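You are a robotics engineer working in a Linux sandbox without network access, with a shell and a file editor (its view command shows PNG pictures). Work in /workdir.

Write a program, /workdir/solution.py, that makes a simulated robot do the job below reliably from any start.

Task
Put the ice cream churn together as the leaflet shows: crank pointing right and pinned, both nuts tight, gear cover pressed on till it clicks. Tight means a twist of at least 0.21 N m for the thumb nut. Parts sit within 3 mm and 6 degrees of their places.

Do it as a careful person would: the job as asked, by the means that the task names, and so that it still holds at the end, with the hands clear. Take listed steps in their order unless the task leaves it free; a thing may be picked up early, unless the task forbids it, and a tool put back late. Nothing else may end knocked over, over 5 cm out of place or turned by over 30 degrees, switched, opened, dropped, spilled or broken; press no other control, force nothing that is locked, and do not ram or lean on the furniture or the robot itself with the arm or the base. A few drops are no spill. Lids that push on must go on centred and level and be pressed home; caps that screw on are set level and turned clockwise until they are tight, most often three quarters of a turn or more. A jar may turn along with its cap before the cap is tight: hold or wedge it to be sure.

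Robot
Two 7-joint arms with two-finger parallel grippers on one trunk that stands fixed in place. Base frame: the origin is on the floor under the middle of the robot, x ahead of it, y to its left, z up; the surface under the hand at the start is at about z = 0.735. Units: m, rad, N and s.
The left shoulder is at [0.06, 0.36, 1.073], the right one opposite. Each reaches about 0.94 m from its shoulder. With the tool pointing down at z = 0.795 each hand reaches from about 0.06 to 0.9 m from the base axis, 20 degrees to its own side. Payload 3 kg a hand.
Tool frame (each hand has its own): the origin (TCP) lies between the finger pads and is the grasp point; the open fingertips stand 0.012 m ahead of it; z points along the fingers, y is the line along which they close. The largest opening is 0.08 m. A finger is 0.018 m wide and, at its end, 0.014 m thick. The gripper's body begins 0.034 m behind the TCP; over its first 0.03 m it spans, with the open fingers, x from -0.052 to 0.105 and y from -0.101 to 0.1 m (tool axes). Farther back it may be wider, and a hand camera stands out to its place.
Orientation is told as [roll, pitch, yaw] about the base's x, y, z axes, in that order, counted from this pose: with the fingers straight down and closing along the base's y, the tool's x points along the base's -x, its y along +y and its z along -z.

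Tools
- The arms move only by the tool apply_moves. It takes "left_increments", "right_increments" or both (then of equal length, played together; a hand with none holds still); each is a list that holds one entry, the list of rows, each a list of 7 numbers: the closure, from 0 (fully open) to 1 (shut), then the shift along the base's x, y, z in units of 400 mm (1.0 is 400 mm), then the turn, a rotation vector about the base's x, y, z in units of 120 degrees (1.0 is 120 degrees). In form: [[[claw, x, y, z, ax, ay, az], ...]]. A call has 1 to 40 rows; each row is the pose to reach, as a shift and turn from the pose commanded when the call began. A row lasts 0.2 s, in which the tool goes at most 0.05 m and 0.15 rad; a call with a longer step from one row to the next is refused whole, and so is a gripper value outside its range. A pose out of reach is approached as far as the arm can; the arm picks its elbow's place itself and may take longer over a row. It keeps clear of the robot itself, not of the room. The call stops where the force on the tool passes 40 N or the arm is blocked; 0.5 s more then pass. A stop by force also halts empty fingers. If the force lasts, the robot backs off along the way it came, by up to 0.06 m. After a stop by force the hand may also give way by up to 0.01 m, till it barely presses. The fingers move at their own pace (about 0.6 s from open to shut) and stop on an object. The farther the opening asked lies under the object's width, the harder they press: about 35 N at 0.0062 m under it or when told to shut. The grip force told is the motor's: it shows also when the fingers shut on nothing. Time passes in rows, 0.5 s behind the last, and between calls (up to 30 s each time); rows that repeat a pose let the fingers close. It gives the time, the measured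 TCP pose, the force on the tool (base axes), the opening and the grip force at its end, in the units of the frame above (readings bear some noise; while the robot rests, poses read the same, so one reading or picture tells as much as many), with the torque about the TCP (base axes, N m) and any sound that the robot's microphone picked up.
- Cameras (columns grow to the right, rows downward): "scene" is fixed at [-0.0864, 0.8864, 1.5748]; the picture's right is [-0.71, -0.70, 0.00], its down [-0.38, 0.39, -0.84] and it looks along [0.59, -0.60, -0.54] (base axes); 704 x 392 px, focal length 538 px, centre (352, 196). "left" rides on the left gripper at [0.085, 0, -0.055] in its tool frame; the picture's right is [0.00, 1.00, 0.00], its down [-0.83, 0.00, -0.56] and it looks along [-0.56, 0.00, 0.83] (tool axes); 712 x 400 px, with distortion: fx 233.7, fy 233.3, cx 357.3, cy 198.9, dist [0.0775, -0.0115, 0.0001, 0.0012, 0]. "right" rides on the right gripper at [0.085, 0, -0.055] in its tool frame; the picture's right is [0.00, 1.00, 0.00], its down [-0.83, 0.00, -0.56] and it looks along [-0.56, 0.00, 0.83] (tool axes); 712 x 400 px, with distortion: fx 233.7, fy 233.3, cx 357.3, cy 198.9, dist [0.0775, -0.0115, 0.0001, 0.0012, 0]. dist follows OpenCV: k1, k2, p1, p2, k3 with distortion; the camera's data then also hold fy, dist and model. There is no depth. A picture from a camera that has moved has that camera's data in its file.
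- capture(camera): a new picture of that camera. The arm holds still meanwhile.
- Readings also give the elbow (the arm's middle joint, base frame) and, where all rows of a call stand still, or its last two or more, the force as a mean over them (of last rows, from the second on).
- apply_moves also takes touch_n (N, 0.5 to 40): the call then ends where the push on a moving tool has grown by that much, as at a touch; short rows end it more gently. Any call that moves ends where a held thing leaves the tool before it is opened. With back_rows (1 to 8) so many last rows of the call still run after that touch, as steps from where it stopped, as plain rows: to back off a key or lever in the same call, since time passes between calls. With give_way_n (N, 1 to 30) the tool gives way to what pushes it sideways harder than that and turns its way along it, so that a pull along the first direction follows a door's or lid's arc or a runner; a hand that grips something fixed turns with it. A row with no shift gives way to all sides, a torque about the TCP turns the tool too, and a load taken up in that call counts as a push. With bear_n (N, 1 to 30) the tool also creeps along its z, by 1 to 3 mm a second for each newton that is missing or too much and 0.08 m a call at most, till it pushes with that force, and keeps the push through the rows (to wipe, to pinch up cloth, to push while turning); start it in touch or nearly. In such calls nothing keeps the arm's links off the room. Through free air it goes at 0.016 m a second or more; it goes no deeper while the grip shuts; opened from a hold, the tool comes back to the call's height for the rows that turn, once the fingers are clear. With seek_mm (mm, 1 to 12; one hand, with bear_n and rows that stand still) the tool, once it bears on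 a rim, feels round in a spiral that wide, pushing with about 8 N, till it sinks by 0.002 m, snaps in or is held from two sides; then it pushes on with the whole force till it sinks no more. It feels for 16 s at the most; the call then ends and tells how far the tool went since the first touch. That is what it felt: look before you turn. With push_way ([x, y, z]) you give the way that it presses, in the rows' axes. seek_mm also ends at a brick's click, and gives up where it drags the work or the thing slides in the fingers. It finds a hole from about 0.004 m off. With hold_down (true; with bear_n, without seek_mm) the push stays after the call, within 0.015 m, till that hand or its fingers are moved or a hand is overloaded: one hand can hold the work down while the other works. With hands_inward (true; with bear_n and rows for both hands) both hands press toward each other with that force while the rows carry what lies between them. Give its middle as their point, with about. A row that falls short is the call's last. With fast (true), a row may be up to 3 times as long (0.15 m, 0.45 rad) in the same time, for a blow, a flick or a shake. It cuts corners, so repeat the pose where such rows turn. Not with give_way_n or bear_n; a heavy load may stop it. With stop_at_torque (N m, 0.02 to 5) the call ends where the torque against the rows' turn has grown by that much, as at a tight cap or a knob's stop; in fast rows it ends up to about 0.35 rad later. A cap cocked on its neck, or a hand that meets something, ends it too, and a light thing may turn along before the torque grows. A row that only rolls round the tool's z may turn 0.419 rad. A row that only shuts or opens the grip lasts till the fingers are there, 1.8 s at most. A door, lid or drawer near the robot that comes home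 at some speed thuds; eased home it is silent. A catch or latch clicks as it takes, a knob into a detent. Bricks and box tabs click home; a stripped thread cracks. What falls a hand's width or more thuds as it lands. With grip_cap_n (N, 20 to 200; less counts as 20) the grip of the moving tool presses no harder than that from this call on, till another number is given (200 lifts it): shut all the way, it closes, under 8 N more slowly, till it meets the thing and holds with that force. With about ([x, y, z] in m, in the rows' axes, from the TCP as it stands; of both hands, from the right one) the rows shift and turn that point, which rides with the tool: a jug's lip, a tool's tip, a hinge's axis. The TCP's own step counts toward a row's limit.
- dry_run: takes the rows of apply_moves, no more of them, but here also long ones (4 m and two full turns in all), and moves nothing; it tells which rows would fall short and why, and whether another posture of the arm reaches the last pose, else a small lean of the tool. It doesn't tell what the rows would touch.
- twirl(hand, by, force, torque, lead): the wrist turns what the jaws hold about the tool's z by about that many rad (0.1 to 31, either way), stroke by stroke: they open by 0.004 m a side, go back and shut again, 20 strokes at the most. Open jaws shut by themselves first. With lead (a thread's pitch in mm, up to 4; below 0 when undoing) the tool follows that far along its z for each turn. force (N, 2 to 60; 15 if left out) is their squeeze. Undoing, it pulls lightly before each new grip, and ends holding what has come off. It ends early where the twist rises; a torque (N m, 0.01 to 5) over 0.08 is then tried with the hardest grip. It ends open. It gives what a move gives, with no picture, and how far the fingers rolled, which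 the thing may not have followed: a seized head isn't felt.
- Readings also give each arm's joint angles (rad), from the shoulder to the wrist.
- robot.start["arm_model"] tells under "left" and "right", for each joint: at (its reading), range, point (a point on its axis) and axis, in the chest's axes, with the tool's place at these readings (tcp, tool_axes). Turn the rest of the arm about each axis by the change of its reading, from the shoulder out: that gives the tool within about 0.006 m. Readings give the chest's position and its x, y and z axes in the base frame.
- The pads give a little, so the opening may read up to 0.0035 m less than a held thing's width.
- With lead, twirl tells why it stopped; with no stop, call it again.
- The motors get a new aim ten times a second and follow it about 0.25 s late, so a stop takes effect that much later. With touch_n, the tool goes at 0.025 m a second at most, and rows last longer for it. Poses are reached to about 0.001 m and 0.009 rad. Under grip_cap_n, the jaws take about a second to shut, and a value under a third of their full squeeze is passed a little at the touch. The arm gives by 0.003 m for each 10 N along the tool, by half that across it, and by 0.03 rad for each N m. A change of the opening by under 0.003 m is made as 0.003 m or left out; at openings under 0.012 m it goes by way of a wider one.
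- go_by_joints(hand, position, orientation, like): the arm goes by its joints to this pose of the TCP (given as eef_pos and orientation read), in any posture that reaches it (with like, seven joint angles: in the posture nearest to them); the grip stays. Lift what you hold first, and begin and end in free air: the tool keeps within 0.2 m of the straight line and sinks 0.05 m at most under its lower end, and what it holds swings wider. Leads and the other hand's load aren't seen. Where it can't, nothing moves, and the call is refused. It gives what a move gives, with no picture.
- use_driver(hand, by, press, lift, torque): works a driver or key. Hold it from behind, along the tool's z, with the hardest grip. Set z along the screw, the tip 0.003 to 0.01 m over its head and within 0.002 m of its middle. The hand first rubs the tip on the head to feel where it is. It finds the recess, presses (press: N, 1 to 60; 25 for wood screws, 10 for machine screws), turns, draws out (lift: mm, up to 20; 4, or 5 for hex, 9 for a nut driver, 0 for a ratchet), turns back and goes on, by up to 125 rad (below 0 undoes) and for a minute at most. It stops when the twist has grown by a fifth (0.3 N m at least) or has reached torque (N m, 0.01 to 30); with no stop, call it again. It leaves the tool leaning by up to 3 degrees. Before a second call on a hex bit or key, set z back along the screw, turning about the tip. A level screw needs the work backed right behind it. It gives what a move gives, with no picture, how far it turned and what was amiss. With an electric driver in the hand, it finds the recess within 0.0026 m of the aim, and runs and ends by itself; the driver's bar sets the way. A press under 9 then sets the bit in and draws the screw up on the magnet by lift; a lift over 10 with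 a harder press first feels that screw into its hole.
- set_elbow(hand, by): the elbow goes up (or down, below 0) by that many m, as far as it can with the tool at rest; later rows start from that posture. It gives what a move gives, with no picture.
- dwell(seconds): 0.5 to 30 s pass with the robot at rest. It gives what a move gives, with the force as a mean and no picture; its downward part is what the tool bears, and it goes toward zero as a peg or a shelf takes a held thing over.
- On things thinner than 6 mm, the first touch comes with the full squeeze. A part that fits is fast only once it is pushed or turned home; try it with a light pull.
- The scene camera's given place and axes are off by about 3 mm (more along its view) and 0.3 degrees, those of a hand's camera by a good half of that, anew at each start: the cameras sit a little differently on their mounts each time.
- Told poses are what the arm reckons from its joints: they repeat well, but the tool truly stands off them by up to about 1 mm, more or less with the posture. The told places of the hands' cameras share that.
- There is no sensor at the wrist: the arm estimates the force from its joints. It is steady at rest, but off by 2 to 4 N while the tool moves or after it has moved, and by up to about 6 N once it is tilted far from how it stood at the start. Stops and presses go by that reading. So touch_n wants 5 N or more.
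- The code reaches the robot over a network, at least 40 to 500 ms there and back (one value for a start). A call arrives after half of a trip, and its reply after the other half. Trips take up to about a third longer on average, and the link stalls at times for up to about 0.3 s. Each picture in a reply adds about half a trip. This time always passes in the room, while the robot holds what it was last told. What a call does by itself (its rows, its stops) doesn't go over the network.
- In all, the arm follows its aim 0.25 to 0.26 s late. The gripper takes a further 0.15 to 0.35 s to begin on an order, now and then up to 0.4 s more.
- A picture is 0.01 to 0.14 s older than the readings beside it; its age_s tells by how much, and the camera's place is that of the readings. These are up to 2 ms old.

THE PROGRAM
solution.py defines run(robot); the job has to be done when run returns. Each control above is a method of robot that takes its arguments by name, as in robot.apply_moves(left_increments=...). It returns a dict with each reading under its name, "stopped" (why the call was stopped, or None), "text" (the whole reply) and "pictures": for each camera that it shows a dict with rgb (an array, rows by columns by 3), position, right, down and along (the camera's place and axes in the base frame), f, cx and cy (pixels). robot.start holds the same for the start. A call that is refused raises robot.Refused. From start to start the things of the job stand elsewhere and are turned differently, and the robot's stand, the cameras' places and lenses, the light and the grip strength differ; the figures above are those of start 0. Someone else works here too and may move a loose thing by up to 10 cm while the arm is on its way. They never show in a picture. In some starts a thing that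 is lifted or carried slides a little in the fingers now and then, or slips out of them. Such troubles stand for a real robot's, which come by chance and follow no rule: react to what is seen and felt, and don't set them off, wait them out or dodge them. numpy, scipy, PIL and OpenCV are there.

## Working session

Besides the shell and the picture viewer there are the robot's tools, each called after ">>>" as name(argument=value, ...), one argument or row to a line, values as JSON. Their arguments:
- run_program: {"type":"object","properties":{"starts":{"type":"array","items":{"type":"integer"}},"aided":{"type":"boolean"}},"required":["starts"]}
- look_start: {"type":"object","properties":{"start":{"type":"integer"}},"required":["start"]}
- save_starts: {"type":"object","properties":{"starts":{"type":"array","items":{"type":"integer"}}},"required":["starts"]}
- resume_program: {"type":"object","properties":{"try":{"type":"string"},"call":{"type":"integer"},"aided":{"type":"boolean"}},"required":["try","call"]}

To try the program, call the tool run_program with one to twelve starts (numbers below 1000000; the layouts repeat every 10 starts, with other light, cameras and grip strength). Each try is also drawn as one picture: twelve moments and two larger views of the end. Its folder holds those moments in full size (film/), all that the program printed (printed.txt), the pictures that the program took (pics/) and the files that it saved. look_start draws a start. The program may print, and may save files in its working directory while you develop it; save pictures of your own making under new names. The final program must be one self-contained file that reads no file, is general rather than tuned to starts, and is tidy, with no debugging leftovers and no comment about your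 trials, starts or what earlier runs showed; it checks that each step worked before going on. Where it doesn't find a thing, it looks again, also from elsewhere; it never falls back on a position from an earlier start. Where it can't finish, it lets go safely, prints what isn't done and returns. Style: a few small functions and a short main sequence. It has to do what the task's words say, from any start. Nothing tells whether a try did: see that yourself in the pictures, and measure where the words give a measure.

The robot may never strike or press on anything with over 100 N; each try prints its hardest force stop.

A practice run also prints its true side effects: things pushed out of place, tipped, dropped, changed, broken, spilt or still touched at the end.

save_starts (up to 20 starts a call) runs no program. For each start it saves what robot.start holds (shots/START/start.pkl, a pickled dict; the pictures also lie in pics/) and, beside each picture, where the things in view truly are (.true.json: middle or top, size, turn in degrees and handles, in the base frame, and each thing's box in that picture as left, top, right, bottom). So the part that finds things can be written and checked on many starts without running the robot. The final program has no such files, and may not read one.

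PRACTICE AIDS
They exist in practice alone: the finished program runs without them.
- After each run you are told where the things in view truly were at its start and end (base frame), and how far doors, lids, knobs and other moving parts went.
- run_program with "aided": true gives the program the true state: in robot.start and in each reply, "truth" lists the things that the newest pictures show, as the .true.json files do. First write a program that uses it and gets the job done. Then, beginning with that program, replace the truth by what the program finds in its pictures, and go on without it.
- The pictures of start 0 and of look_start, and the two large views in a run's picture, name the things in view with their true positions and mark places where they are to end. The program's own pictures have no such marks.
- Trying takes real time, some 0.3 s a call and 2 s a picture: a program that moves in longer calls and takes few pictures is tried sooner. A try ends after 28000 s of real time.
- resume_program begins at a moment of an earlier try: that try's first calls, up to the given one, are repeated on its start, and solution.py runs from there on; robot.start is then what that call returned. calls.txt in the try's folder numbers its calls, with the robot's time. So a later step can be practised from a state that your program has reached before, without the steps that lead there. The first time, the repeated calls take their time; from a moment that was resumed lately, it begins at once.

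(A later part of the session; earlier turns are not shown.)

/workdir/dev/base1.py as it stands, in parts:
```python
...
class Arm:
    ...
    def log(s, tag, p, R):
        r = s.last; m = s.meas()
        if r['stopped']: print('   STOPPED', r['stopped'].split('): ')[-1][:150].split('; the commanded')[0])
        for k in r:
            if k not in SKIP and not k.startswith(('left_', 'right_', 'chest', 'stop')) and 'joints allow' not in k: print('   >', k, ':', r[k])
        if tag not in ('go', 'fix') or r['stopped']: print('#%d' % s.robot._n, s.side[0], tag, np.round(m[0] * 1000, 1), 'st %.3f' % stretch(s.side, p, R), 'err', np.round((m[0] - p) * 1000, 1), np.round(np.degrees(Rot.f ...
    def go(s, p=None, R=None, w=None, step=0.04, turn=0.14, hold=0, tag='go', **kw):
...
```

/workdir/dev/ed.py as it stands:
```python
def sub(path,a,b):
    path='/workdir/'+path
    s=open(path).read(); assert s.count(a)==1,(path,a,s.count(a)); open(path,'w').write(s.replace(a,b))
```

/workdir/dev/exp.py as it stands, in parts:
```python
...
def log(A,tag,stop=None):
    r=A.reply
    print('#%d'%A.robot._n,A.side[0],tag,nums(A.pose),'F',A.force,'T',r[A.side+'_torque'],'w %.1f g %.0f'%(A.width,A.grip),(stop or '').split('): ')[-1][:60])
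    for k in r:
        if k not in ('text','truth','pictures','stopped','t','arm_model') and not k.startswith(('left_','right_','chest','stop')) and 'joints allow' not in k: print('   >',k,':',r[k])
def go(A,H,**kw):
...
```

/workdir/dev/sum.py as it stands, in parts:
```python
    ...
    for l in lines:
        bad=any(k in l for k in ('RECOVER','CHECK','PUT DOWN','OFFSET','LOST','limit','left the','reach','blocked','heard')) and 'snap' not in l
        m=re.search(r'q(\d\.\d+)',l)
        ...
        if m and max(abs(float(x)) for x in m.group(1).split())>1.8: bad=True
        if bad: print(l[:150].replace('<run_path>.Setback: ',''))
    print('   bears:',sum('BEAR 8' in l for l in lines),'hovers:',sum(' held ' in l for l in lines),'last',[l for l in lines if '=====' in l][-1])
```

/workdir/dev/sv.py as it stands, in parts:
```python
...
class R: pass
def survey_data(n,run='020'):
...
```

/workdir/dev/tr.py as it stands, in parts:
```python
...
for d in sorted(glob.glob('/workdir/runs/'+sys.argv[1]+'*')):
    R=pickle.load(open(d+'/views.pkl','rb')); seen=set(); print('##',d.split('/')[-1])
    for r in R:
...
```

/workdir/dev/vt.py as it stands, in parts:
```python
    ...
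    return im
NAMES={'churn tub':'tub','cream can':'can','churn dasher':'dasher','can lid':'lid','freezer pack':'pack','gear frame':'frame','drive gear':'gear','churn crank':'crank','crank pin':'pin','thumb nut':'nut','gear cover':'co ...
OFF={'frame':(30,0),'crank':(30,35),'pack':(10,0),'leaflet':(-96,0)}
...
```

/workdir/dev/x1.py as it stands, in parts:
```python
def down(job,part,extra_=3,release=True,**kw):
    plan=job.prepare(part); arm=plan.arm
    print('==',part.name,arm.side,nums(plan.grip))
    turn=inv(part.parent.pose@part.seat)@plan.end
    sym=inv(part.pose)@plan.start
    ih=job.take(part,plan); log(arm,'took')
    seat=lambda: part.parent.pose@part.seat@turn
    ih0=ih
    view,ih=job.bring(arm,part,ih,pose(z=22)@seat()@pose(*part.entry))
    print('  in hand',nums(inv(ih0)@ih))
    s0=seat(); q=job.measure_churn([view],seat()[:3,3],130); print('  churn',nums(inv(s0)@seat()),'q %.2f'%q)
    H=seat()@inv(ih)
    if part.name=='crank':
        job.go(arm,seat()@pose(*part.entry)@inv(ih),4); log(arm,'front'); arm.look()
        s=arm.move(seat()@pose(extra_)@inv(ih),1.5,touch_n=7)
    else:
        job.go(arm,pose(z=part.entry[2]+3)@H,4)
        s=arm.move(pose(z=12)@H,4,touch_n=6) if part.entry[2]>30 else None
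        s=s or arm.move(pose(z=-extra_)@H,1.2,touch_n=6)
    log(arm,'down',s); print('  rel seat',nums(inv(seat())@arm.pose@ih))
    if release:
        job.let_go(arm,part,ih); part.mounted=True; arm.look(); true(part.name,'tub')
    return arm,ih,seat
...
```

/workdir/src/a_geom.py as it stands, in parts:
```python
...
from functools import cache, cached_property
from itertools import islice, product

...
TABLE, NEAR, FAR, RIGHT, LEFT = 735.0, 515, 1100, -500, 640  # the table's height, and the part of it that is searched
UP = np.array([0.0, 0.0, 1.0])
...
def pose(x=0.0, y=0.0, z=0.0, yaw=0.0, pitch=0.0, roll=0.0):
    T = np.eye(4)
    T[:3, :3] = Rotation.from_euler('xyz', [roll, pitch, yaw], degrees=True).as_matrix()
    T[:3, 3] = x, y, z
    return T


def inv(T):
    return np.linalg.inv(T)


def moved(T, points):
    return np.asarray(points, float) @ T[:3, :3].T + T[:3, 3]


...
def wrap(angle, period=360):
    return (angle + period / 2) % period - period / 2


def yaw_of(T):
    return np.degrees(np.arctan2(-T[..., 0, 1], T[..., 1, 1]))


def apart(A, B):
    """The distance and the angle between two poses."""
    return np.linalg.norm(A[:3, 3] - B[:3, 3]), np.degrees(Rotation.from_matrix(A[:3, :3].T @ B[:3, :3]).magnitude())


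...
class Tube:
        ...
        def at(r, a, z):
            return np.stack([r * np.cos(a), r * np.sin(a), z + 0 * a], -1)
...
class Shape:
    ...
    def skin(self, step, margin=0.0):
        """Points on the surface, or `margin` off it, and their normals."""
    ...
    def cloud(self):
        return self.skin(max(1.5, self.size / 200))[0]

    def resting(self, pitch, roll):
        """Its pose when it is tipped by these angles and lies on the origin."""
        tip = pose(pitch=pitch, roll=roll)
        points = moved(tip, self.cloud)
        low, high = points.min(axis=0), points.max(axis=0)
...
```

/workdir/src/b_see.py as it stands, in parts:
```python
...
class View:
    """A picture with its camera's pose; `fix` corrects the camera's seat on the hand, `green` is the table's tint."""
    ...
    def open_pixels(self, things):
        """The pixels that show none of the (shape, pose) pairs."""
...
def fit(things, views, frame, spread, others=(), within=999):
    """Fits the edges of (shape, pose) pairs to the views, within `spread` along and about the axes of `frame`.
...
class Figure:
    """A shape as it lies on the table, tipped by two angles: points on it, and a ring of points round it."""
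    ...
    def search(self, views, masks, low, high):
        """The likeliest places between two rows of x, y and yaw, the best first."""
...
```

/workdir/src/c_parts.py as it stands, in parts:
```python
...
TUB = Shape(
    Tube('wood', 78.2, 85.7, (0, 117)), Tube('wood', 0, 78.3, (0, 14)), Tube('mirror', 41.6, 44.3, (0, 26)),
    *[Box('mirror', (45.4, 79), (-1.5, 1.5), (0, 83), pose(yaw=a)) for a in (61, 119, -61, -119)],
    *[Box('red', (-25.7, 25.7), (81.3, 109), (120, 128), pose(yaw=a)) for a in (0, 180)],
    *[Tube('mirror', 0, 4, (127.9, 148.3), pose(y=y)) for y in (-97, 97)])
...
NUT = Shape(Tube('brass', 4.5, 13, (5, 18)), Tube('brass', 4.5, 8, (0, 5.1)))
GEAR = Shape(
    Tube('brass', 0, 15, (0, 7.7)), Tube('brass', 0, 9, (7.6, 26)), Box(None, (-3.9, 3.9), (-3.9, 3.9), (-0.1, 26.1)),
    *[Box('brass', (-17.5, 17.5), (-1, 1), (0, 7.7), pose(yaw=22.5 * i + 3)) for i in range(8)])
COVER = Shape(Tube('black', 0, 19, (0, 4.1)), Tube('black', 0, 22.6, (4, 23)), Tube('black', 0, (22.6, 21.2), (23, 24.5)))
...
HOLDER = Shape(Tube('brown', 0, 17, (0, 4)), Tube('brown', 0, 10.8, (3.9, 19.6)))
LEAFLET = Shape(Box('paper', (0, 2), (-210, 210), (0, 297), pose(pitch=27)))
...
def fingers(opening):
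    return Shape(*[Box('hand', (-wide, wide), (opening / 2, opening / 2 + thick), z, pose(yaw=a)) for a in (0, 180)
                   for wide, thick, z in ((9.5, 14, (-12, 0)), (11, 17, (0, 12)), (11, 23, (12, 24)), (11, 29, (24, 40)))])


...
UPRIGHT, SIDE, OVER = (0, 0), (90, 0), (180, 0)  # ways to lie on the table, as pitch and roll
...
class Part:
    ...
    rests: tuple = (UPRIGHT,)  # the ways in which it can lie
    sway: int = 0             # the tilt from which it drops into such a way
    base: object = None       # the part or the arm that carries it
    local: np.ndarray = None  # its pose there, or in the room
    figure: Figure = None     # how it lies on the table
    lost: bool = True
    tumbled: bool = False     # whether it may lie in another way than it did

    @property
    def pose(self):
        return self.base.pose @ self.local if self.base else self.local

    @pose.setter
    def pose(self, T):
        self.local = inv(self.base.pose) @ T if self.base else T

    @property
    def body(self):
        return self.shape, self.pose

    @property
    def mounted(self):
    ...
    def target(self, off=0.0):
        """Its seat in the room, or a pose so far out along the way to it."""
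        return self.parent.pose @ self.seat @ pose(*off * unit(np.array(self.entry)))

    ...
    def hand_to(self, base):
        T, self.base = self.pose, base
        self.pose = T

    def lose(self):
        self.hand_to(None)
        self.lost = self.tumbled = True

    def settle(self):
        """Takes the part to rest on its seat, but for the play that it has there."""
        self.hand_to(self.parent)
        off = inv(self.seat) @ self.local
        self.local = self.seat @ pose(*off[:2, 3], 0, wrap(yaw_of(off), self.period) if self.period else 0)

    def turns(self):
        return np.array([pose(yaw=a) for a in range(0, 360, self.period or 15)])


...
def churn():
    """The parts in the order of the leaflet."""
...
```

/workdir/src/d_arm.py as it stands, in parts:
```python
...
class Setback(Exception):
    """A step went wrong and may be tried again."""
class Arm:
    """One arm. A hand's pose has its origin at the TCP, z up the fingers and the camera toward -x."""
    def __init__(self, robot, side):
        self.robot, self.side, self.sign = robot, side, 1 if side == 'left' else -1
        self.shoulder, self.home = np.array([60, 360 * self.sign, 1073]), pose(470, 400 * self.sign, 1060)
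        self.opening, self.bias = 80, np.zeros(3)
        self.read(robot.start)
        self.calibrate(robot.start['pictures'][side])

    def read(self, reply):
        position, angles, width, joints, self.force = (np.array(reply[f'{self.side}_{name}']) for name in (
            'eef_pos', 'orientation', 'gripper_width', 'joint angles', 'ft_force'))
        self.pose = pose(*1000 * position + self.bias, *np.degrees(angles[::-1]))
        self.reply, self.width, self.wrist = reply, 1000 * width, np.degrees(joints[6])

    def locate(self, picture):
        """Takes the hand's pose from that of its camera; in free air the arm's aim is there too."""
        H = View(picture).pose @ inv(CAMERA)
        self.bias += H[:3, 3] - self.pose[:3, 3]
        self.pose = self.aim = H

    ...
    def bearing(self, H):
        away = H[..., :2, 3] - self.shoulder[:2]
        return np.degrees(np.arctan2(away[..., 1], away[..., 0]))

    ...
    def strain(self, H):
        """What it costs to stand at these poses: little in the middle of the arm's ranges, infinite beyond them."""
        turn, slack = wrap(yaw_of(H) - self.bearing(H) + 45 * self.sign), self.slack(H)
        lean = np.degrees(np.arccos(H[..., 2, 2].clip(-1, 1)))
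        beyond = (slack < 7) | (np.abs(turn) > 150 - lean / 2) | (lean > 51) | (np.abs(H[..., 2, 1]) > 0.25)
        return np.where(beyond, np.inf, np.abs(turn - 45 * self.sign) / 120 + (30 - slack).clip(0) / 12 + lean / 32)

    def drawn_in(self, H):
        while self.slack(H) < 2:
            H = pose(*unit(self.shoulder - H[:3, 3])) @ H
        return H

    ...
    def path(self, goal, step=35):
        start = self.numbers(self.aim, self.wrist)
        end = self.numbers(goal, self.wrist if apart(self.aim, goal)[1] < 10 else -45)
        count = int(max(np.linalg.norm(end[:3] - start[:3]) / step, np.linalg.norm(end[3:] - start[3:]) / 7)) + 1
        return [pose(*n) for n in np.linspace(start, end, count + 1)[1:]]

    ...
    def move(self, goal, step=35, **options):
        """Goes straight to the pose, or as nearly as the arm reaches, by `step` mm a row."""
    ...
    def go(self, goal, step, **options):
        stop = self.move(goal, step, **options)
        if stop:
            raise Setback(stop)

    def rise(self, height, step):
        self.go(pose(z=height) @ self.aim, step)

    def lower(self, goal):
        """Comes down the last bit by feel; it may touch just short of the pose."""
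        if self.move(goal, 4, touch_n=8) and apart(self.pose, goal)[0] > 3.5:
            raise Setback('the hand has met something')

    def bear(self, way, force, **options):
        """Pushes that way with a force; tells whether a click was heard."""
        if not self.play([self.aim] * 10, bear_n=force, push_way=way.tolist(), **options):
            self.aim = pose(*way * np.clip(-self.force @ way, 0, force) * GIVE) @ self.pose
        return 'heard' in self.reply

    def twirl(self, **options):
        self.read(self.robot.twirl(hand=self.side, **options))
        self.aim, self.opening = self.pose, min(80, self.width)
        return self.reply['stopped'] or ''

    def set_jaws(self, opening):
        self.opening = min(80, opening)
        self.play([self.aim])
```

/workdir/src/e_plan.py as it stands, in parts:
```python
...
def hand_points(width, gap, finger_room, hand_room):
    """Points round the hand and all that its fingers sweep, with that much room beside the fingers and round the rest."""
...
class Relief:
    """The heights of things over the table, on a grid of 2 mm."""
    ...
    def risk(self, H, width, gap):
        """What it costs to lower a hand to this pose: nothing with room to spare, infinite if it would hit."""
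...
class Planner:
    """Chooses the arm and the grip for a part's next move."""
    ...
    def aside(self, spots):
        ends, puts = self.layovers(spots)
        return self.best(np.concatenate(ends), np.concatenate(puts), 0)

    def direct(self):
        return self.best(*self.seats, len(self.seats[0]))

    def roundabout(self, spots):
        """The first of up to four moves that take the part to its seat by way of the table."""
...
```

```bash
cd /workdir && cat > src/f_bench.py <<'EOF'


# ---------------------------------------------------------------- what stands where

class Bench:
    def __init__(self):
        self.parts, self.leaflet, self.holder = churn(), Part('leaflet', LEAFLET), Part('holder', HOLDER, 0)
        self.tub, self.pin = self.parts[0], self.parts[-1]

    def bodies(self, *but):
        known = [p for p in [*self.parts, self.holder] if not (self.tub if p.mounted else p).lost]
        return [p.body for p in known if p not in but]

    def obstacles(self, *but):
        return self.bodies(*but) + [self.leaflet.body] * (not self.leaflet.lost)

    def built(self):
        return [self.tub] + [p for p in self.parts if p.mounted]

    def loose(self):
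        return [p for p in self.parts if not p.base and not p.lost]

    def missing(self):
        return sorted((p for p in self.parts if p.lost), key=lambda p: -p.shape.size)

    def movable(self):
        """What may be set aside; the pin stays in its holder, as it can't stand alone."""
        return [p for p in self.loose() if p is not self.tub and not (p is self.pin and p.pose[2, 2] > 0.9)]

    def bounds(self, part, rest, near):
        """The lowest and the highest x, y and yaw at which a part is looked for."""
        turn = {TUB: 100, LEAFLET: 45}.get(part.shape, 360)
        if part is self.pin and rest == UPRIGHT and not self.holder.lost:
            return [(*self.holder.pose[:2, 3] + off, 0) for off in (-2, 2)]
        if near is None:
            return (NEAR, RIGHT, -turn), (FAR, LEFT, turn)
        return (*near[:2] - 40, -turn), (*near[:2] + 40, turn)

    def find(self, part, views, near=None):
        """Searches the table, or the place round a point, for a part in the ways in which it may lie."""
        others, best, part.lost = self.bodies(part), 0, True
        masks = [view.open_pixels(others) for view in views]
        for rest in {UPRIGHT, *part.rests * part.tumbled}:
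            figure = Figure(part.shape, part.period, *rest)
            places = figure.search(views, masks, *self.bounds(part, rest, near))
            for place in places[figure.score(places, views, masks)[0] > 0.22]:
                T, wide = figure.at(place), 1.5 + figure.radius / 25
                motion, quality = fit([(part.shape, T)], views, pose(*place[:2], TABLE), (wide, wide, 0, 0, 0, 4), others)
                score = figure.score(figure.place(motion @ T)[None], views, masks)[0][0]
                if quality > 0.36 and score > 0.25 and quality + score > best:
                    best, part.pose, part.figure, part.lost = quality + score, motion @ T, figure, False
        if part is self.pin and self.holder.lost and not part.lost:
            self.holder.pose, self.holder.lost = part.pose, False

    def check(self, view):
        """Marks the loose parts as lost that the view shows to be gone from their places; tells whether any are."""
        loose = self.loose()
        for part in loose:
            things = self.built() if part is self.tub else [part]
            others = self.bodies(*things)
            score, shown = part.figure.score(part.figure.place(part.pose)[None], [view], [view.open_pixels(others)])
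            if shown > 0.4 and score < 0.15:
                if fit([p.body for p in things], [view], part.pose, (1, 1, 0, 0, 0, 0), others)[1] < 0.35:
                    part.lose()
        return any(part.lost for part in loose)

    def measure(self, part, views, spread):
        """Refines a part's pose, within a spread along and about the room's axes; tells how well its edges fit."""
        motion, quality = fit([part.body], views, pose(*part.middle), spread, self.bodies(part))
        part.pose = motion @ part.pose
        return quality

    def measure_lean(self, part, views):
        """Lets a part lean on something where the views show that to fit clearly better."""
        flat, leaning = (fit([part.body], views, pose(*part.middle), spread, self.bodies(part))
                         for spread in ((1, 1, 0, 0, 0, 2), (2, 2, 3, 7, 7, 3)))
        part.pose = (leaning if leaning[1] > flat[1] + 0.1 else flat)[0] @ part.pose

    def measure_bore(self, gear, view):
        """Turns the gear by whole teeth till its square bore lies as the view shows."""
        top = gear.pose @ pose(z=26)
        gear.pose = max((gear.pose @ pose(yaw=22.5 * i) for i in (0, 1, -1, 2)),
                        key=lambda T: fit([(GEAR, T)], [view], top, (0.3, 0.3, 0, 0, 0, 1), within=7)[1])

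    def measure_churn(self, view, part):
        """Refines where the tub and all that is on it stand, from the edges near a part's seat."""
        built, centre = self.built(), pose(*part.target()[:3, 3])
        motion, quality = fit([p.body for p in built], [view], centre, (2, 2, 0.6, 0, 0, 1), self.bodies(*built),
                              max(60, 15 + part.shape.size))
        if quality < 0.3:
            self.tub.lose()
            raise Setback('the churn is not where it was')
        self.tub.pose = self.tub.figure.at(self.tub.figure.place(motion @ self.tub.pose))

    def measure_held(self, part, view):
        """Follows a held part that has slid or swung between the fingers; tells how well its edges fit."""
        hand, others = part.base.pose, self.bodies(part)

        def tried(guess, spread):
            start = hand @ guess @ inv(hand) @ part.pose
            motion, quality = fit([(part.shape, start)], [view], hand, spread, others)
            return quality, motion @ start

        still = best = tried(pose(), (0.4, 0.2, 0.4, 0, 0.3, 0.3))
        swings = [pose(z=z, pitch=pitch) for z in (0, -6) for pitch in range(-48, 49, 12)]
        for guess in swings if still[0] < 0.35 else [pose()]:
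            slid = tried(guess, (1.5, 0.4, 3, 1, 3.5, 2.5))
            best = slid if slid[0] > max(best[0], still[0] + 0.08) else best
        quality, part.pose = best
        return quality

    def free_spots(self, part, *more):
        """A few places on the table with room round them, each with its cost."""
        near = cKDTree(np.vstack([moved(T, shape.cloud[::5])[:, :2] for shape, T in [*self.obstacles(part), *more]]))
        spots = np.array(list(product(range(600, 801, 25), range(-375, 551, 25))))
        rooms = near.query(spots)[0] - part.shape.size / 2
        costs = np.linalg.norm(spots - part.middle[:2], axis=1) / 300 + (90 - rooms).clip(0) / 25
        found = []
        for i in np.argsort(costs):
            if rooms[i] > 15 and len(found) < 4 and all(np.linalg.norm(spots[i] - T[:2, 3]) > 80 for T, _ in found):
                found.append((pose(*spots[i], TABLE), costs[i]))
        return found
EOF
cat > src/g_job.py <<'EOF'


# ---------------------------------------------------------------- the job

WORK_SPOT = pose(722, 80, TABLE)  # where both arms reach all over the tub
LOOKOUTS = [[pose(600, 400, 1000), pose(790, 280, 1000), pose(600, -60, 1000), pose(790, -200, 1000)],
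            [pose(700, 520, 1000, -40), pose(780, 100, 1020, 40), pose(560, 200, 1000), pose(700, -380, 1000, 40),
             pose(780, -10, 1020, -40), pose(560, -220, 1000)]]
MISSES = [(0, 0, 0), (0, 0, 0), (1, 0, 1), (-1, 0, -1), (0, 1, 0), (0, -1, 0), (2, 0, -1), (-2, 0, 1)]
THREAD, NUT_TRAVEL, NUT_TORQUE = 1.25, 7.5, 0.35


class Job:
    def __init__(self, robot):
        self.arms, self.bench = [Arm(robot, 'left'), Arm(robot, 'right')], Bench()
        self.taken_from = None

    # -------- moving and looking

    def travel(self, arm, goal):
        """Sends the other arm home, then goes over the goal."""
        for other in self.arms:
            if other is not arm and apart(other.aim, other.home)[0] > 5:
                self.cruise(other, other.home)
        self.cruise(arm, goal)

    def cruise(self, arm, goal):
        """Rises, with its load, clear of all that stands, and goes over the goal."""
        parts = [p for p in self.bench.parts if p.local is not None]
        points = np.vstack([hand_points(80, 0, 0, 4)] + [moved(p.local, p.shape.cloud) for p in parts if p.base is arm])
        depth = -min((points @ H[2, :3]).min() for H in [arm.aim, *arm.path(goal)])
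        tops = [moved(p.pose, p.shape.cloud)[:, 2].max() for p in parts if p.base is not arm]
        height = max(tops + [TABLE + 150]) + 14 + depth
        if arm.aim[2, 3] < height:
            arm.rise(height - arm.aim[2, 3], 25)
        arm.go(pose(z=max(0, height - goal[2, 3])) @ goal, 35)

    def look(self, arm):
        """A picture that shows nothing to have moved."""
        view = arm.look()
        if self.bench.check(view):
            raise Setback('something has been moved')
        return view

    def close_views(self, point, height):
        """Pictures of a point from three sides, with the hand at that height or as near to it as there is room."""
        arm, relief, views = self.arms[int(point[1] < 50)], Relief(self.bench.obstacles()), []
        arm.opening = 80
        for turn in (-70, 0, 70):
            H = arm.drawn_in(pose(*point[:2], height, arm.bearing(pose(*point)) + turn - 20 * arm.sign) @ pose(-25))
            while relief.risk(pose(z=-15) @ H, 80, 0):
                H = pose(z=15) @ H
            self.travel(arm, H)
            arm.go(H, 15)
            views.append(arm.look())
        return views

    def seek(self, part):
        """Looks closely for a part near the place where it is thought to be."""
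        part.lose()
        views = self.close_views(part.middle, TABLE + part.shape.high[2] + 55)
        self.bench.find(part, views, part.middle)
        if not part.lost:
            self.bench.measure_lean(part, views)

    def survey(self):
        """Looks over the table, and again from elsewhere, till no part is lost."""
        bench, views = self.bench, []
        for lookouts in LOOKOUTS:
            for H in lookouts if bench.missing() else ():
                arm = self.arms[int(H[1, 3] < 50)]
                arm.opening = 80
                self.travel(arm, H)
                views.append(arm.look())
                bench.check(views[-1])
            missing = bench.missing()
            for part in missing + [bench.leaflet] * bench.leaflet.lost:
                bench.find(part, views)
            for part in missing:
                if part.tumbled and not part.lost and part is not bench.tub:
                    self.seek(part)

    # -------- taking and putting

    def approach(self, arm, part, grip):
        """Brings the open fingers round the part, measuring it on the way."""
        planned, H, turn = part.pose, part.pose @ grip, 2 * bool(part.figure.period)
        self.travel(arm, arm.drawn_in(pose(*H[:2, 3], TABLE + 200, yaw_of(H))))
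        views = [self.look(arm)]
        self.bench.measure(part, views, (2, 2, 0, 0, 0, turn))
        self.cruise(arm, part.pose @ grip)
        arm.go(pose(z=40) @ part.pose @ grip, 15)
        views.append(self.look(arm))
        if self.bench.measure(part, views, (1, 1, 0, 0, 0, turn)) < 0.35:
            part.lose()
        if part.shape is GEAR and part.figure.period < 360:
            self.bench.measure_bore(part, views[-1])
        if part.lost or np.any(np.array(apart(planned, part.pose)) > (6, 10)):
            raise Setback(f'the {part.name} is not where it was')
        arm.go(pose(z=22) @ part.pose @ grip, 9)
        arm.lower(part.pose @ grip)

    def take(self, part, plan):
        arm = plan.arm
        arm.opening = min(80, plan.width + PICK_GAP)
        self.approach(arm, part, plan.grip)
        arm.set_jaws(0)
        if abs(arm.width - plan.width) > 3:
            part.lose()
            raise Setback(f'the {part.name} is not in the grip')
        self.taken_from = part.pose
        part.hand_to(arm)
        part.local[1, 3] -= (part.local @ plan.grip)[1, 3]  # the closing fingers have centred it
        arm.rise(25, 6)

    def hover(self, part, place):
        """Brings the held part to a pose; gives a picture from there, which tells how it now lies in the hand."""
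        arm = part.base
        arm.go(place @ inv(part.local), 15)
        view = arm.look()
        self.must_hold(part)
        self.bench.measure_held(part, view)
        return view

    @staticmethod
    def must_hold(part):
        if part.base.width < 3:
            raise Setback(f'the {part.name} has slipped')

    @staticmethod
    def let_go(part, base):
        arm = part.base
        arm.move(arm.pose, 4)
        part.hand_to(base)
        arm.set_jaws(arm.width + PUT_GAP)
        arm.rise(30, 8)

    def put_down(self, part, place):
        arm = part.base
        self.travel(arm, place @ inv(part.local))
        self.hover(part, pose(z=30) @ place)
        arm.go(pose(z=20) @ place @ inv(part.local), 6)
        arm.move(pose(z=-6) @ place @ inv(part.local), 2, touch_n=6)
        self.let_go(part, None)
        self.seek(part)

    def set_aside(self, part, *taken):
        """Moves a part to a free spot that is clear of the (shape, pose) pairs too."""
        plan = Planner(self.arms, part, Relief(self.bench.obstacles(part))).aside(self.bench.free_spots(part, *taken))
        if not plan:
            raise Setback(f'the {part.name} is in the way')
        self.take(part, plan)
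        self.put_down(part, plan.end)

    def next_move(self, part, *without):
        planner = Planner(self.arms, part, Relief(self.bench.obstacles(part, *without)))
        return planner.direct() or planner.roundabout(self.bench.free_spots(part))

    def make_room(self, part):
        """Sets aside a neighbour that keeps the hand from a part."""
        near = sorted(set(self.bench.movable()) - {part}, key=lambda p: np.linalg.norm(p.middle - part.middle))
        for i, neighbour in enumerate(near[:5]):
            if self.next_move(part, *near[:i + 1]):
                return self.set_aside(neighbour)
        part.lose()
        raise Setback(f'no way to take the {part.name}')

    # -------- the steps

    def fetch(self, tub):
        """Slides the tub to where it is worked on, after clearing its way; tells whether it is there."""
        if apart(tub.pose, WORK_SPOT)[0] < 12:
            return True
        way = [pose(*p, yaw_of(tub.pose)) for p in np.linspace(tub.pose[:3, 3], WORK_SPOT[:3, 3], 5)]
        for part in self.bench.movable():
            points = moved(part.pose, part.shape.cloud)[:, :2]
            if min(np.linalg.norm(points - T[:2, 3], axis=1).min() for T in way[1:]) < 116:
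                return self.set_aside(part, *[(TUB, T) for T in way])
        self.pull(tub)

    def pull(self, tub):
        """Slides the tub by its rim, gripped where the pull also turns it square."""
        relief, options = Relief(self.bench.obstacles()), []
        shift, turn = WORK_SPOT[:2, 3] - tub.pose[:2, 3], np.radians(-yaw_of(tub.pose))
        for arm, angle, flip in product(self.arms, range(0, 360, 5), (90, -90)):
            grip = pose(yaw=angle) @ pose(82, 0, 108, flip)
            lever = (tub.pose @ grip)[:2, 3] - tub.pose[:2, 3]
            miss = abs(lever[0] * shift[1] - lever[1] * shift[0] - 60 ** 2 * turn) - 0.2 * lever @ shift
            cost = arm.strain(tub.pose @ grip) + arm.strain(WORK_SPOT @ grip)
            options.append((miss / 200 + cost + relief.risk(tub.pose @ grip, 14, PICK_GAP), arm, grip))
        _, arm, grip = min(options, key=lambda option: option[0])
        arm.opening = 30
        self.approach(arm, tub, grip)
        tub.lose()
        arm.set_jaws(0)
        arm.go(WORK_SPOT @ grip, 6)
        arm.set_jaws(30)
        arm.rise(70, 12)

    def mount(self, part):
        """Makes one move that brings a part nearer to its seat; tells whether it sits there."""
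        if part.lost:
            return self.inspect(part, self.close_views(part.target()[:3, 3], TABLE + 220))
        plan = self.next_move(part)
        if not plan:
            return self.make_room(part)
        turn = inv(part.target()) @ plan.end
        self.take(part, plan)
        if not plan.final:
            return self.put_down(part, plan.end)
        self.insert(part, turn)
        self.let_go(part, part.parent)
        return self.inspect(part, [plan.arm.look()])

    def insert(self, part, turn):
        """Brings the held part gently to its seat; where it catches, it looks and aims anew."""
        arm, depth = part.base, np.linalg.norm(part.entry)
        self.travel(arm, part.target(depth) @ turn @ inv(part.local))
        for x, y, yaw in MISSES:
            self.bench.measure_churn(self.hover(part, pose(z=22) @ part.target(depth) @ turn), part)
            miss = pose(0, 1.3 * x, 1.3 * y) if part.entry[0] else pose(1.3 * x, 1.3 * y, 0, 180 * yaw / part.shape.size)
            grip, arm.heard = miss @ turn @ inv(part.local), False
            arm.go(part.target(depth + 3) @ grip, 4)
            arm.move(part.target(-4) @ grip, 1 + depth / 70, touch_n=6)
            if self.push_home(part):
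                return
            arm.go(part.target(depth + 3) @ grip, 3)
        raise Setback(f'the {part.name} does not go in')

    def push_home(self, part):
        """Pushes lightly and gives way sideways while the part gets on; tells whether it is home."""
        arm, way, short = part.base, (part.target() - part.target(1))[:3, 3], np.inf
        while part.short() < short - 1 and short > 1:
            short = part.short()
            self.must_hold(part)
            arm.bear(way, 8, give_way_n=1.5)
        if part.shape is not COVER or part.short() > part.catch:
            return part.short() < part.catch
        for force in (20, 32):
            if not arm.heard:
                arm.bear(way, force)
        return arm.heard

    def inspect(self, part, views):
        """Makes sure by pictures that the part sits on its seat."""
        least = 0.45 if part.lost else 0.3
        part.settle()
        if self.bench.measure(part, views, (0.7, 0.7, 0, 0, 0, 1.5 * bool(part.period))) < least:
            part.lose()
            raise Setback(f'the {part.name} is not on its seat')
        return True

    def tighten(self, nut):
        """Runs the nut down its stud till the twist has risen and a picture shows it down."""
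        hands = pose(*nut.pose[:3, 3] + 17 * UP) @ nut.turns()
        arm = min(self.arms, key=lambda arm: arm.strain(hands).min())
        H, stop, down = hands[arm.strain(hands).argmin()], '', nut.seat[2, 3] - NUT_TRAVEL
        arm.opening = 43
        self.travel(arm, H)
        for _ in range(9):
            arm.go(pose(z=30) @ H, 8)
            view = arm.look()
            self.bench.measure_churn(view, nut)
            if self.bench.measure(nut, [view], (0.2, 0.2, 3, 0, 0, 0)) < 0.3:
                nut.lose()
                break
            if 'twist' in stop and nut.local[2, 3] < down + 2:
                return True
            arm.lower(pose(*nut.pose[:3, 3] + 17 * UP, yaw_of(H)))
            stop = arm.twirl(by=31, lead=THREAD, torque=NUT_TORQUE)
            run = THREAD * abs(arm.reply['fingers rolled']) / 2 / np.pi
            nut.local = pose(*nut.seat[:2, 3], max(down, nut.local[2, 3] - run))
            arm.rise(30, 8)
        raise Setback('the nut does not go down')

    def advance(self, part):
        """Does the next thing that a part needs; tells whether it is done."""
        if part is self.bench.tub:
            return self.fetch(part)
        return (part.mounted or self.mount(part)) and (part.shape is not NUT or self.tighten(part))

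    # -------- setbacks

    def recover(self):
        """Empties the hands: what is still held goes back to where it was taken, what has slipped is lost."""
        for part in self.bench.parts:
            if part.base in self.arms and part.base.width > 3:
                with suppress(Setback):
                    self.put_down(part, self.taken_from)
            if part.base in self.arms:
                part.lose()
        for arm in self.arms:
            if arm.opening == 0:
                arm.set_jaws(arm.width + 10)

    def achieve(self, part):
        """Works on a part till it is done; tells whether it is."""
        for _ in range(12):
            try:
                self.survey()
                if self.bench.tub.lost:
                    raise Setback('the tub is nowhere to be seen')
                if self.advance(part):
                    return True
            except Setback as setback:
                print(f'{part.name}: {setback}')
                self.recover()
        return False

    def park(self):
        for arm in self.arms:
            with suppress(Setback):
                self.cruise(arm, arm.home)


def run(robot):
    job = Job(robot)
    parts = job.bench.parts
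    for i, part in enumerate(parts):
        if not job.achieve(part):
            print('Not done:', ', '.join(p.name for p in parts[i:]))
            break
    job.park()
EOF
python3 - <<'EOF'
exec(open('/workdir/dev/ed.py').read())
sub('src/c_parts.py','''    @property
    def mounted(self):''','''    @property
    def middle(self):
        return moved(self.pose, self.shape.middle)

    @property
    def mounted(self):''')
sub('src/c_parts.py','''        self.hand_to(self.parent)
        off = inv(self.seat) @ self.local
        self.local = self.seat @ pose(*off[:2, 3], 0, wrap(yaw_of(off), self.period) if self.period else 0)
''','''        off = pose() if self.lost else inv(self.target()) @ self.pose
        self.base, self.lost = self.parent, False
        self.local = self.seat @ pose(*off[:2, 3], 0, wrap(yaw_of(off), self.period) if self.period else 0)
''')
sub('src/a_geom.py','''        return self.skin(max(1.5, self.size / 200))[0]
''','''        return self.skin(max(1.5, self.size / 200))[0]

    @cached_property
    def middle(self):
        return (self.cloud.min(axis=0) + self.cloud.max(axis=0)) / 2
''')
sub('src/a_geom.py','from itertools import islice, product','from itertools import product')
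sub('src/d_arm.py','''        self.opening, self.bias = 80, np.zeros(3)
''','''        self.opening, self.bias, self.heard = 80, np.zeros(3), False
''')
sub('src/d_arm.py','''np.degrees(joints[6])
''','''np.degrees(joints[6])
        self.heard |= 'heard' in reply
''')
sub('src/d_arm.py','''        """Pushes that way with a force; tells whether a click was heard."""
''','''        """Pushes that way with a force, and keeps it up."""
''')
sub('src/d_arm.py','''        return 'heard' in self.reply
''','')
EOF
cat > dev/aid.py <<'EOF'


# ---- dev logging (never in the final file)
import pickle, time, traceback, warnings
warnings.filterwarnings('ignore')
np.set_printoptions(precision=1, suppress=True, linewidth=220)
NAMES={'churn tub':'tub','cream can':'can','churn dasher':'dasher','can lid':'lid','freezer pack':'pack','gear frame':'frame','drive gear':'gear','churn crank':'crank','crank pin':'pin','thumb nut':'nut','gear cover':'cover'}
LOG=open('log.txt','w',buffering=1); LAST={}; G={}
def L(*a): print('#%d'%(G['robot']._n-1+BASE),*a,file=LOG)
BASE=0
def nums(T): return np.r_[T[:3,3],Rotation.from_matrix(T[:3,:3]).as_euler('xyz',degrees=True)[::-1]]
def f(v): return '('+' '.join('%.1f'%x for x in v)+')'
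def tilt(T): return np.degrees(np.arccos(np.clip(T[2,2],-1,1)))
def vs(part):
    ts=[t for t in LAST.get('truth',[]) if NAMES.get(t['name'])==part.name]
    if not ts: return ''
    c=part.middle; t=min(ts,key=lambda t:np.linalg.norm(np.array(t['centre'])*1000-c))
    return 'true-est %s yaw %.0f tilt %s/%.0f'%(f(np.array(t['centre'])*1000-c),wrap(t['yaw']+90-yaw_of(part.pose),part.period) if part.period and t['tilt']<30 else 0,t['tilt'],tilt(part.pose))
def hook(cls,name,after=None,before=None):
    old=getattr(cls,name)
    def new(s,*a,**k):
        b=before(s,*a,**k) if before else None
        r=old(s,*a,**k)
        if after: after(s,r,b,*a,**k)
        return r
    setattr(cls,name,new)
def _read(s,r,b,reply):
    G['robot']=s.robot
    x={k:reply[k] for k in reply if k not in ('text','truth','pictures','stopped','t','arm_model','taken') and not k.startswith(('left_','right_','chest','stop')) and 'joints allow' not in k}
    if x or reply.get('stopped'): L('   ',s.side[0],f(nums(s.pose)),'F',f(reply[s.side+'_ft_force']),'w%.1f'%s.width,(reply.get('stopped') or '').split('): ')[-1].replace('the force on the tool changed by as much as was asked','TOUCH;').split(';')[0][:45],x or '')
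hook(Arm,'read',_read)
def look(s):
    r=s.robot.capture(camera=s.side); LAST.clear(); LAST.update(r); a=s.aim; s.locate(r['pictures'][s.side]); d=s.pose[:3,3]-a[:3,3]
    if np.linalg.norm(d)>2.5: L('  OFFSET',f(d))
    v=View(r['pictures'][s.side], s.fix, s.green, [(fingers(round(s.width) - 2), s.pose @ pose(z=-1))])
    G.setdefault('views',[]).append((G['robot']._n-1+BASE,s.side,s.pose,s.fix,s.green,s.width,r.get('truth'),[(p.name,p.pose if p.local is not None else None,p.lost,type(p.base).__name__) for p in G['job'].bench.parts]))
    return v
Arm.look=look
pre=lambda s,p,*a,**k: p.pose if p.local is not None else None
hook(Bench,'find',lambda s,r,b,p,v,near=None:L('find',p.name,'wide' if near is None else 'near','LOST' if p.lost else f(p.middle)+' tilt %.0f '%tilt(p.pose)+(vs(p) if near is not None else '')) if p.lost or b is not None else 0,pre)
hook(Bench,'measure',lambda s,r,b,p,v,sp:L('  meas',p.name,'q%.2f'%r,'d',f(nums(inv(b)@p.pose)[:4]),vs(p)),pre)
hook(Bench,'measure_lean',lambda s,r,b,p,v:L('  LEAN',p.name,f(nums(inv(b)@p.pose)),vs(p)) if abs(tilt(b)-tilt(p.pose))+abs(b[2,3]-p.pose[2,3])>0.01 else 0,pre)
hook(Bench,'measure_held',lambda s,r,b,p,v:L('  held',p.name,'q%.2f'%r,'d',f(nums(inv(p.base.pose)@p.pose@inv(b)@p.base.pose)),vs(p)),pre)
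hook(Bench,'measure_churn',lambda s,r,b,*a:L('  churn d',f(nums(inv(b)@s.tub.pose)[[0,1,3]]),vs(s.tub).split(' tilt')[0]),lambda s,*a:s.tub.pose)
hook(Bench,'check',lambda s,r,b,v:L('CHECK lost',[p.name for p in s.parts if p.lost]) if r else 0)
hook(Job,'take',lambda s,r,b,p,plan:L('  took w%.1f'%plan.arm.width),lambda s,p,plan:L('take',p.name,plan.arm.side,f(nums(p.pose@plan.grip)),'->',f(nums(plan.end@plan.grip)),'cpu %.0f'%time.process_time()))
hook(Job,'put_down',None,lambda s,p,T:L('PUT DOWN',p.name,f(T[:3,3]),'tilt %.0f'%tilt(T)))
hook(Job,'insert',lambda s,r,b,p,t:L('  in',p.name,f(nums(inv(p.target()@t)@p.pose))))
hook(Arm,'bear',lambda s,r,b,w,n,**k:L('  BEAR',n,'moved',f(s.pose[:3,3]-b[:3,3])) if np.linalg.norm(s.pose[:3,3]-b[:3,3])>1.5 else 0,lambda s,*a,**k:s.pose)
hook(Job,'recover',None,lambda s:L('RECOVER',traceback.format_exc().strip().split('\n')[-1].split('Setback: ')[-1][:110]))
def save(job,part):
    G['job']=job; B=job.bench; things=B.parts+[B.leaflet,B.holder]; n=G['robot']._n-1+BASE
    tip=lambda p:next((t for t in [(0,0),*p.rests] if p.figure is Figure(p.shape,p.period,*t)),None) if p.figure else None
    pickle.dump((n,B.parts.index(part),[(p.local,p.mounted,p.lost,tip(p),p.tumbled) for p in things],[(a.fix,a.aim,a.opening,a.green,a.bias) for a in job.arms]),open(f'state_{n}.pkl','wb'))
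    pickle.dump(G.get('views'),open('views.pkl','wb'))
def start(job,part): G['part']=part; G['job']=job; L('=====',part.name,'t=%.0f'%max(a.reply['t'] for a in job.arms),'cpu %.0f'%time.process_time())
hook(Job,'achieve',None,start)
hook(Job,'survey',lambda s,r,b:save(s,G['part']),lambda s:save(s,G['part']))
hook(Job,'park',lambda s,r,b:pickle.dump(G.get('views'),open('views.pkl','wb')))
def restore(robot,STATE):
    global BASE
    cal=Arm.calibrate; Arm.calibrate=lambda s,p:0
    class Q: start=dict(robot.start,pictures={'left':0,'right':0}); _n=1
    G['robot']=Q; job=Job(Q); Arm.calibrate=cal; B=job.bench
    BASE,i,ps,ar=pickle.loads(STATE); G['job']=job; G['robot']=robot; BASE+=1-robot._n; G['part']=B.parts[i]
    for p,(T,m,lost,tip,tu) in zip(B.parts+[B.leaflet,B.holder],ps): p.local,p.base,p.lost,p.figure,p.tumbled=T,p.parent if m else None,lost,tip and Figure(p.shape,p.period,*tip),tu
    for a,(fx,aim,o,g,bias) in zip(job.arms,ar): a.robot,a.fix,a.aim,a.pose,a.opening,a.green,a.bias=robot,fx,aim,aim,o,g,bias
    return job,i
def go_on(robot,STATE,last=99):
    job,i=restore(robot,STATE)
    for part in job.bench.parts[i:last]:
        if not job.achieve(part): print('Not done',part.name); break
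    job.park()
EOF
cat > dev/p1.py <<'EOF'
# offline planner test on the saved survey layouts, with parts tipped
exec(open('/workdir/dev/sv.py').read())
import sys,warnings; warnings.filterwarnings('ignore')
def bench_of(n):
    views,things,start=survey_data(n); r=R(); r.start=start; job=Job(r); B=job.bench; things=list(things)
    for p in B.parts+[B.leaflet]:
        i=next(i for i,t in enumerate(things) if t[0]==p.name); p.local,p.lost=things.pop(i)[1],False
    B.holder.local,B.holder.lost=B.pin.local,False; B.tub.local=WORK_SPOT
    for p in B.parts:
        if p.name=='nut' and np.linalg.norm(p.local[:2,3]-WORK_SPOT[:2,3])<130: p.local=pose(600,300,735)
    return job
def tilt(T): return np.degrees(np.arccos(np.clip(T[2,2],-1,1)))
def route(job,p):
    out=[]
    for _ in range(5):
        t=time.time(); plan=job.next_move(p)
        if not plan: return out+['NONE %.0fs'%(time.time()-t)]
        a,b=nums(p.pose@plan.grip),nums(plan.end@plan.grip)
        out.append('%s %.0f>%.0f t%.0f %.0fs'%(plan.arm.side[0],a[4],b[4],tilt(plan.end),time.time()-t))
        if plan.final: return out
        rest=min(p.rests,key=lambda r:np.linalg.norm(pose(pitch=r[0],roll=r[1])[2,:3]-plan.end[2,:3])); F=Figure(p.shape,p.period,*rest); p.local=F.at([*moved(plan.end,p.shape.middle)[:2],F.place(plan.end)[2]])
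    return out+['LOOP']
if __name__=='__main__':
  for n in map(int,sys.argv[2:]):
    job=bench_of(n); rng=np.random.default_rng(n)
    for p in job.bench.parts[1:]:
        T0=p.local; res=[]
        for rest in ([UPRIGHT] if sys.argv[1]=='up' else [r for r in p.rests if r!=UPRIGHT]):
            p.local=T0 if rest==UPRIGHT else Figure(p.shape,p.period,*rest).at([*T0[:2,3]+[0,-25*(p.name=='pin')],rng.uniform(0,360)])
            res.append((rest,route(job,p)))
        print(n,p.name,*(res if sys.argv[1]!='up' else res[0][1]),flush=True); p.lost=True; p.settle()
EOF
time python3 dev/p1.py up 40 42 2>&1 | tail -30
```

```text
40 can l -8>-8 t0 6s
40 dasher l -8>-8 t0 3s
40 lid l 0>0 t0 1s
40 pack l 0>0 t0 3s
40 pack l 0>0 t0 3s
40 frame r -24>-24 t0 1s
40 nut l 0>0 t0 3s
40 nut l -16>-16 t0 2s
40 gear r -8>-8 t0 3s
40 cover r -8>-8 t0 3s
40 crank r 0>0 t0 1s
40 pin r -16>-16 t0 2s
42 can l -8>-8 t0 2s
42 dasher l -8>-8 t0 2s
42 lid NONE 1s
42 pack l 0>0 t0 3s
42 pack l 0>0 t0 3s
42 frame r -16>-16 t0 1s
42 nut l 0>0 t0 2s
42 nut l 0>0 t0 3s
42 gear r -8>-8 t0 3s
42 cover r -8>-8 t0 2s
42 crank r 0>0 t0 0s
42 pin r -16>-16 t0 2s
real	0m55.400s
user	1m0.013s
sys	0m0.687s
```

```bash
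cd /workdir; ls; wc -l src/*.py
```

```text
dev
pics
runs
shots
solution.py
src
start0
states
  186 src/a_geom.py
  240 src/b_see.py
  156 src/c_parts.py
  138 src/d_arm.py
  119 src/e_plan.py
  122 src/f_bench.py
  323 src/g_job.py
 1284 total
```

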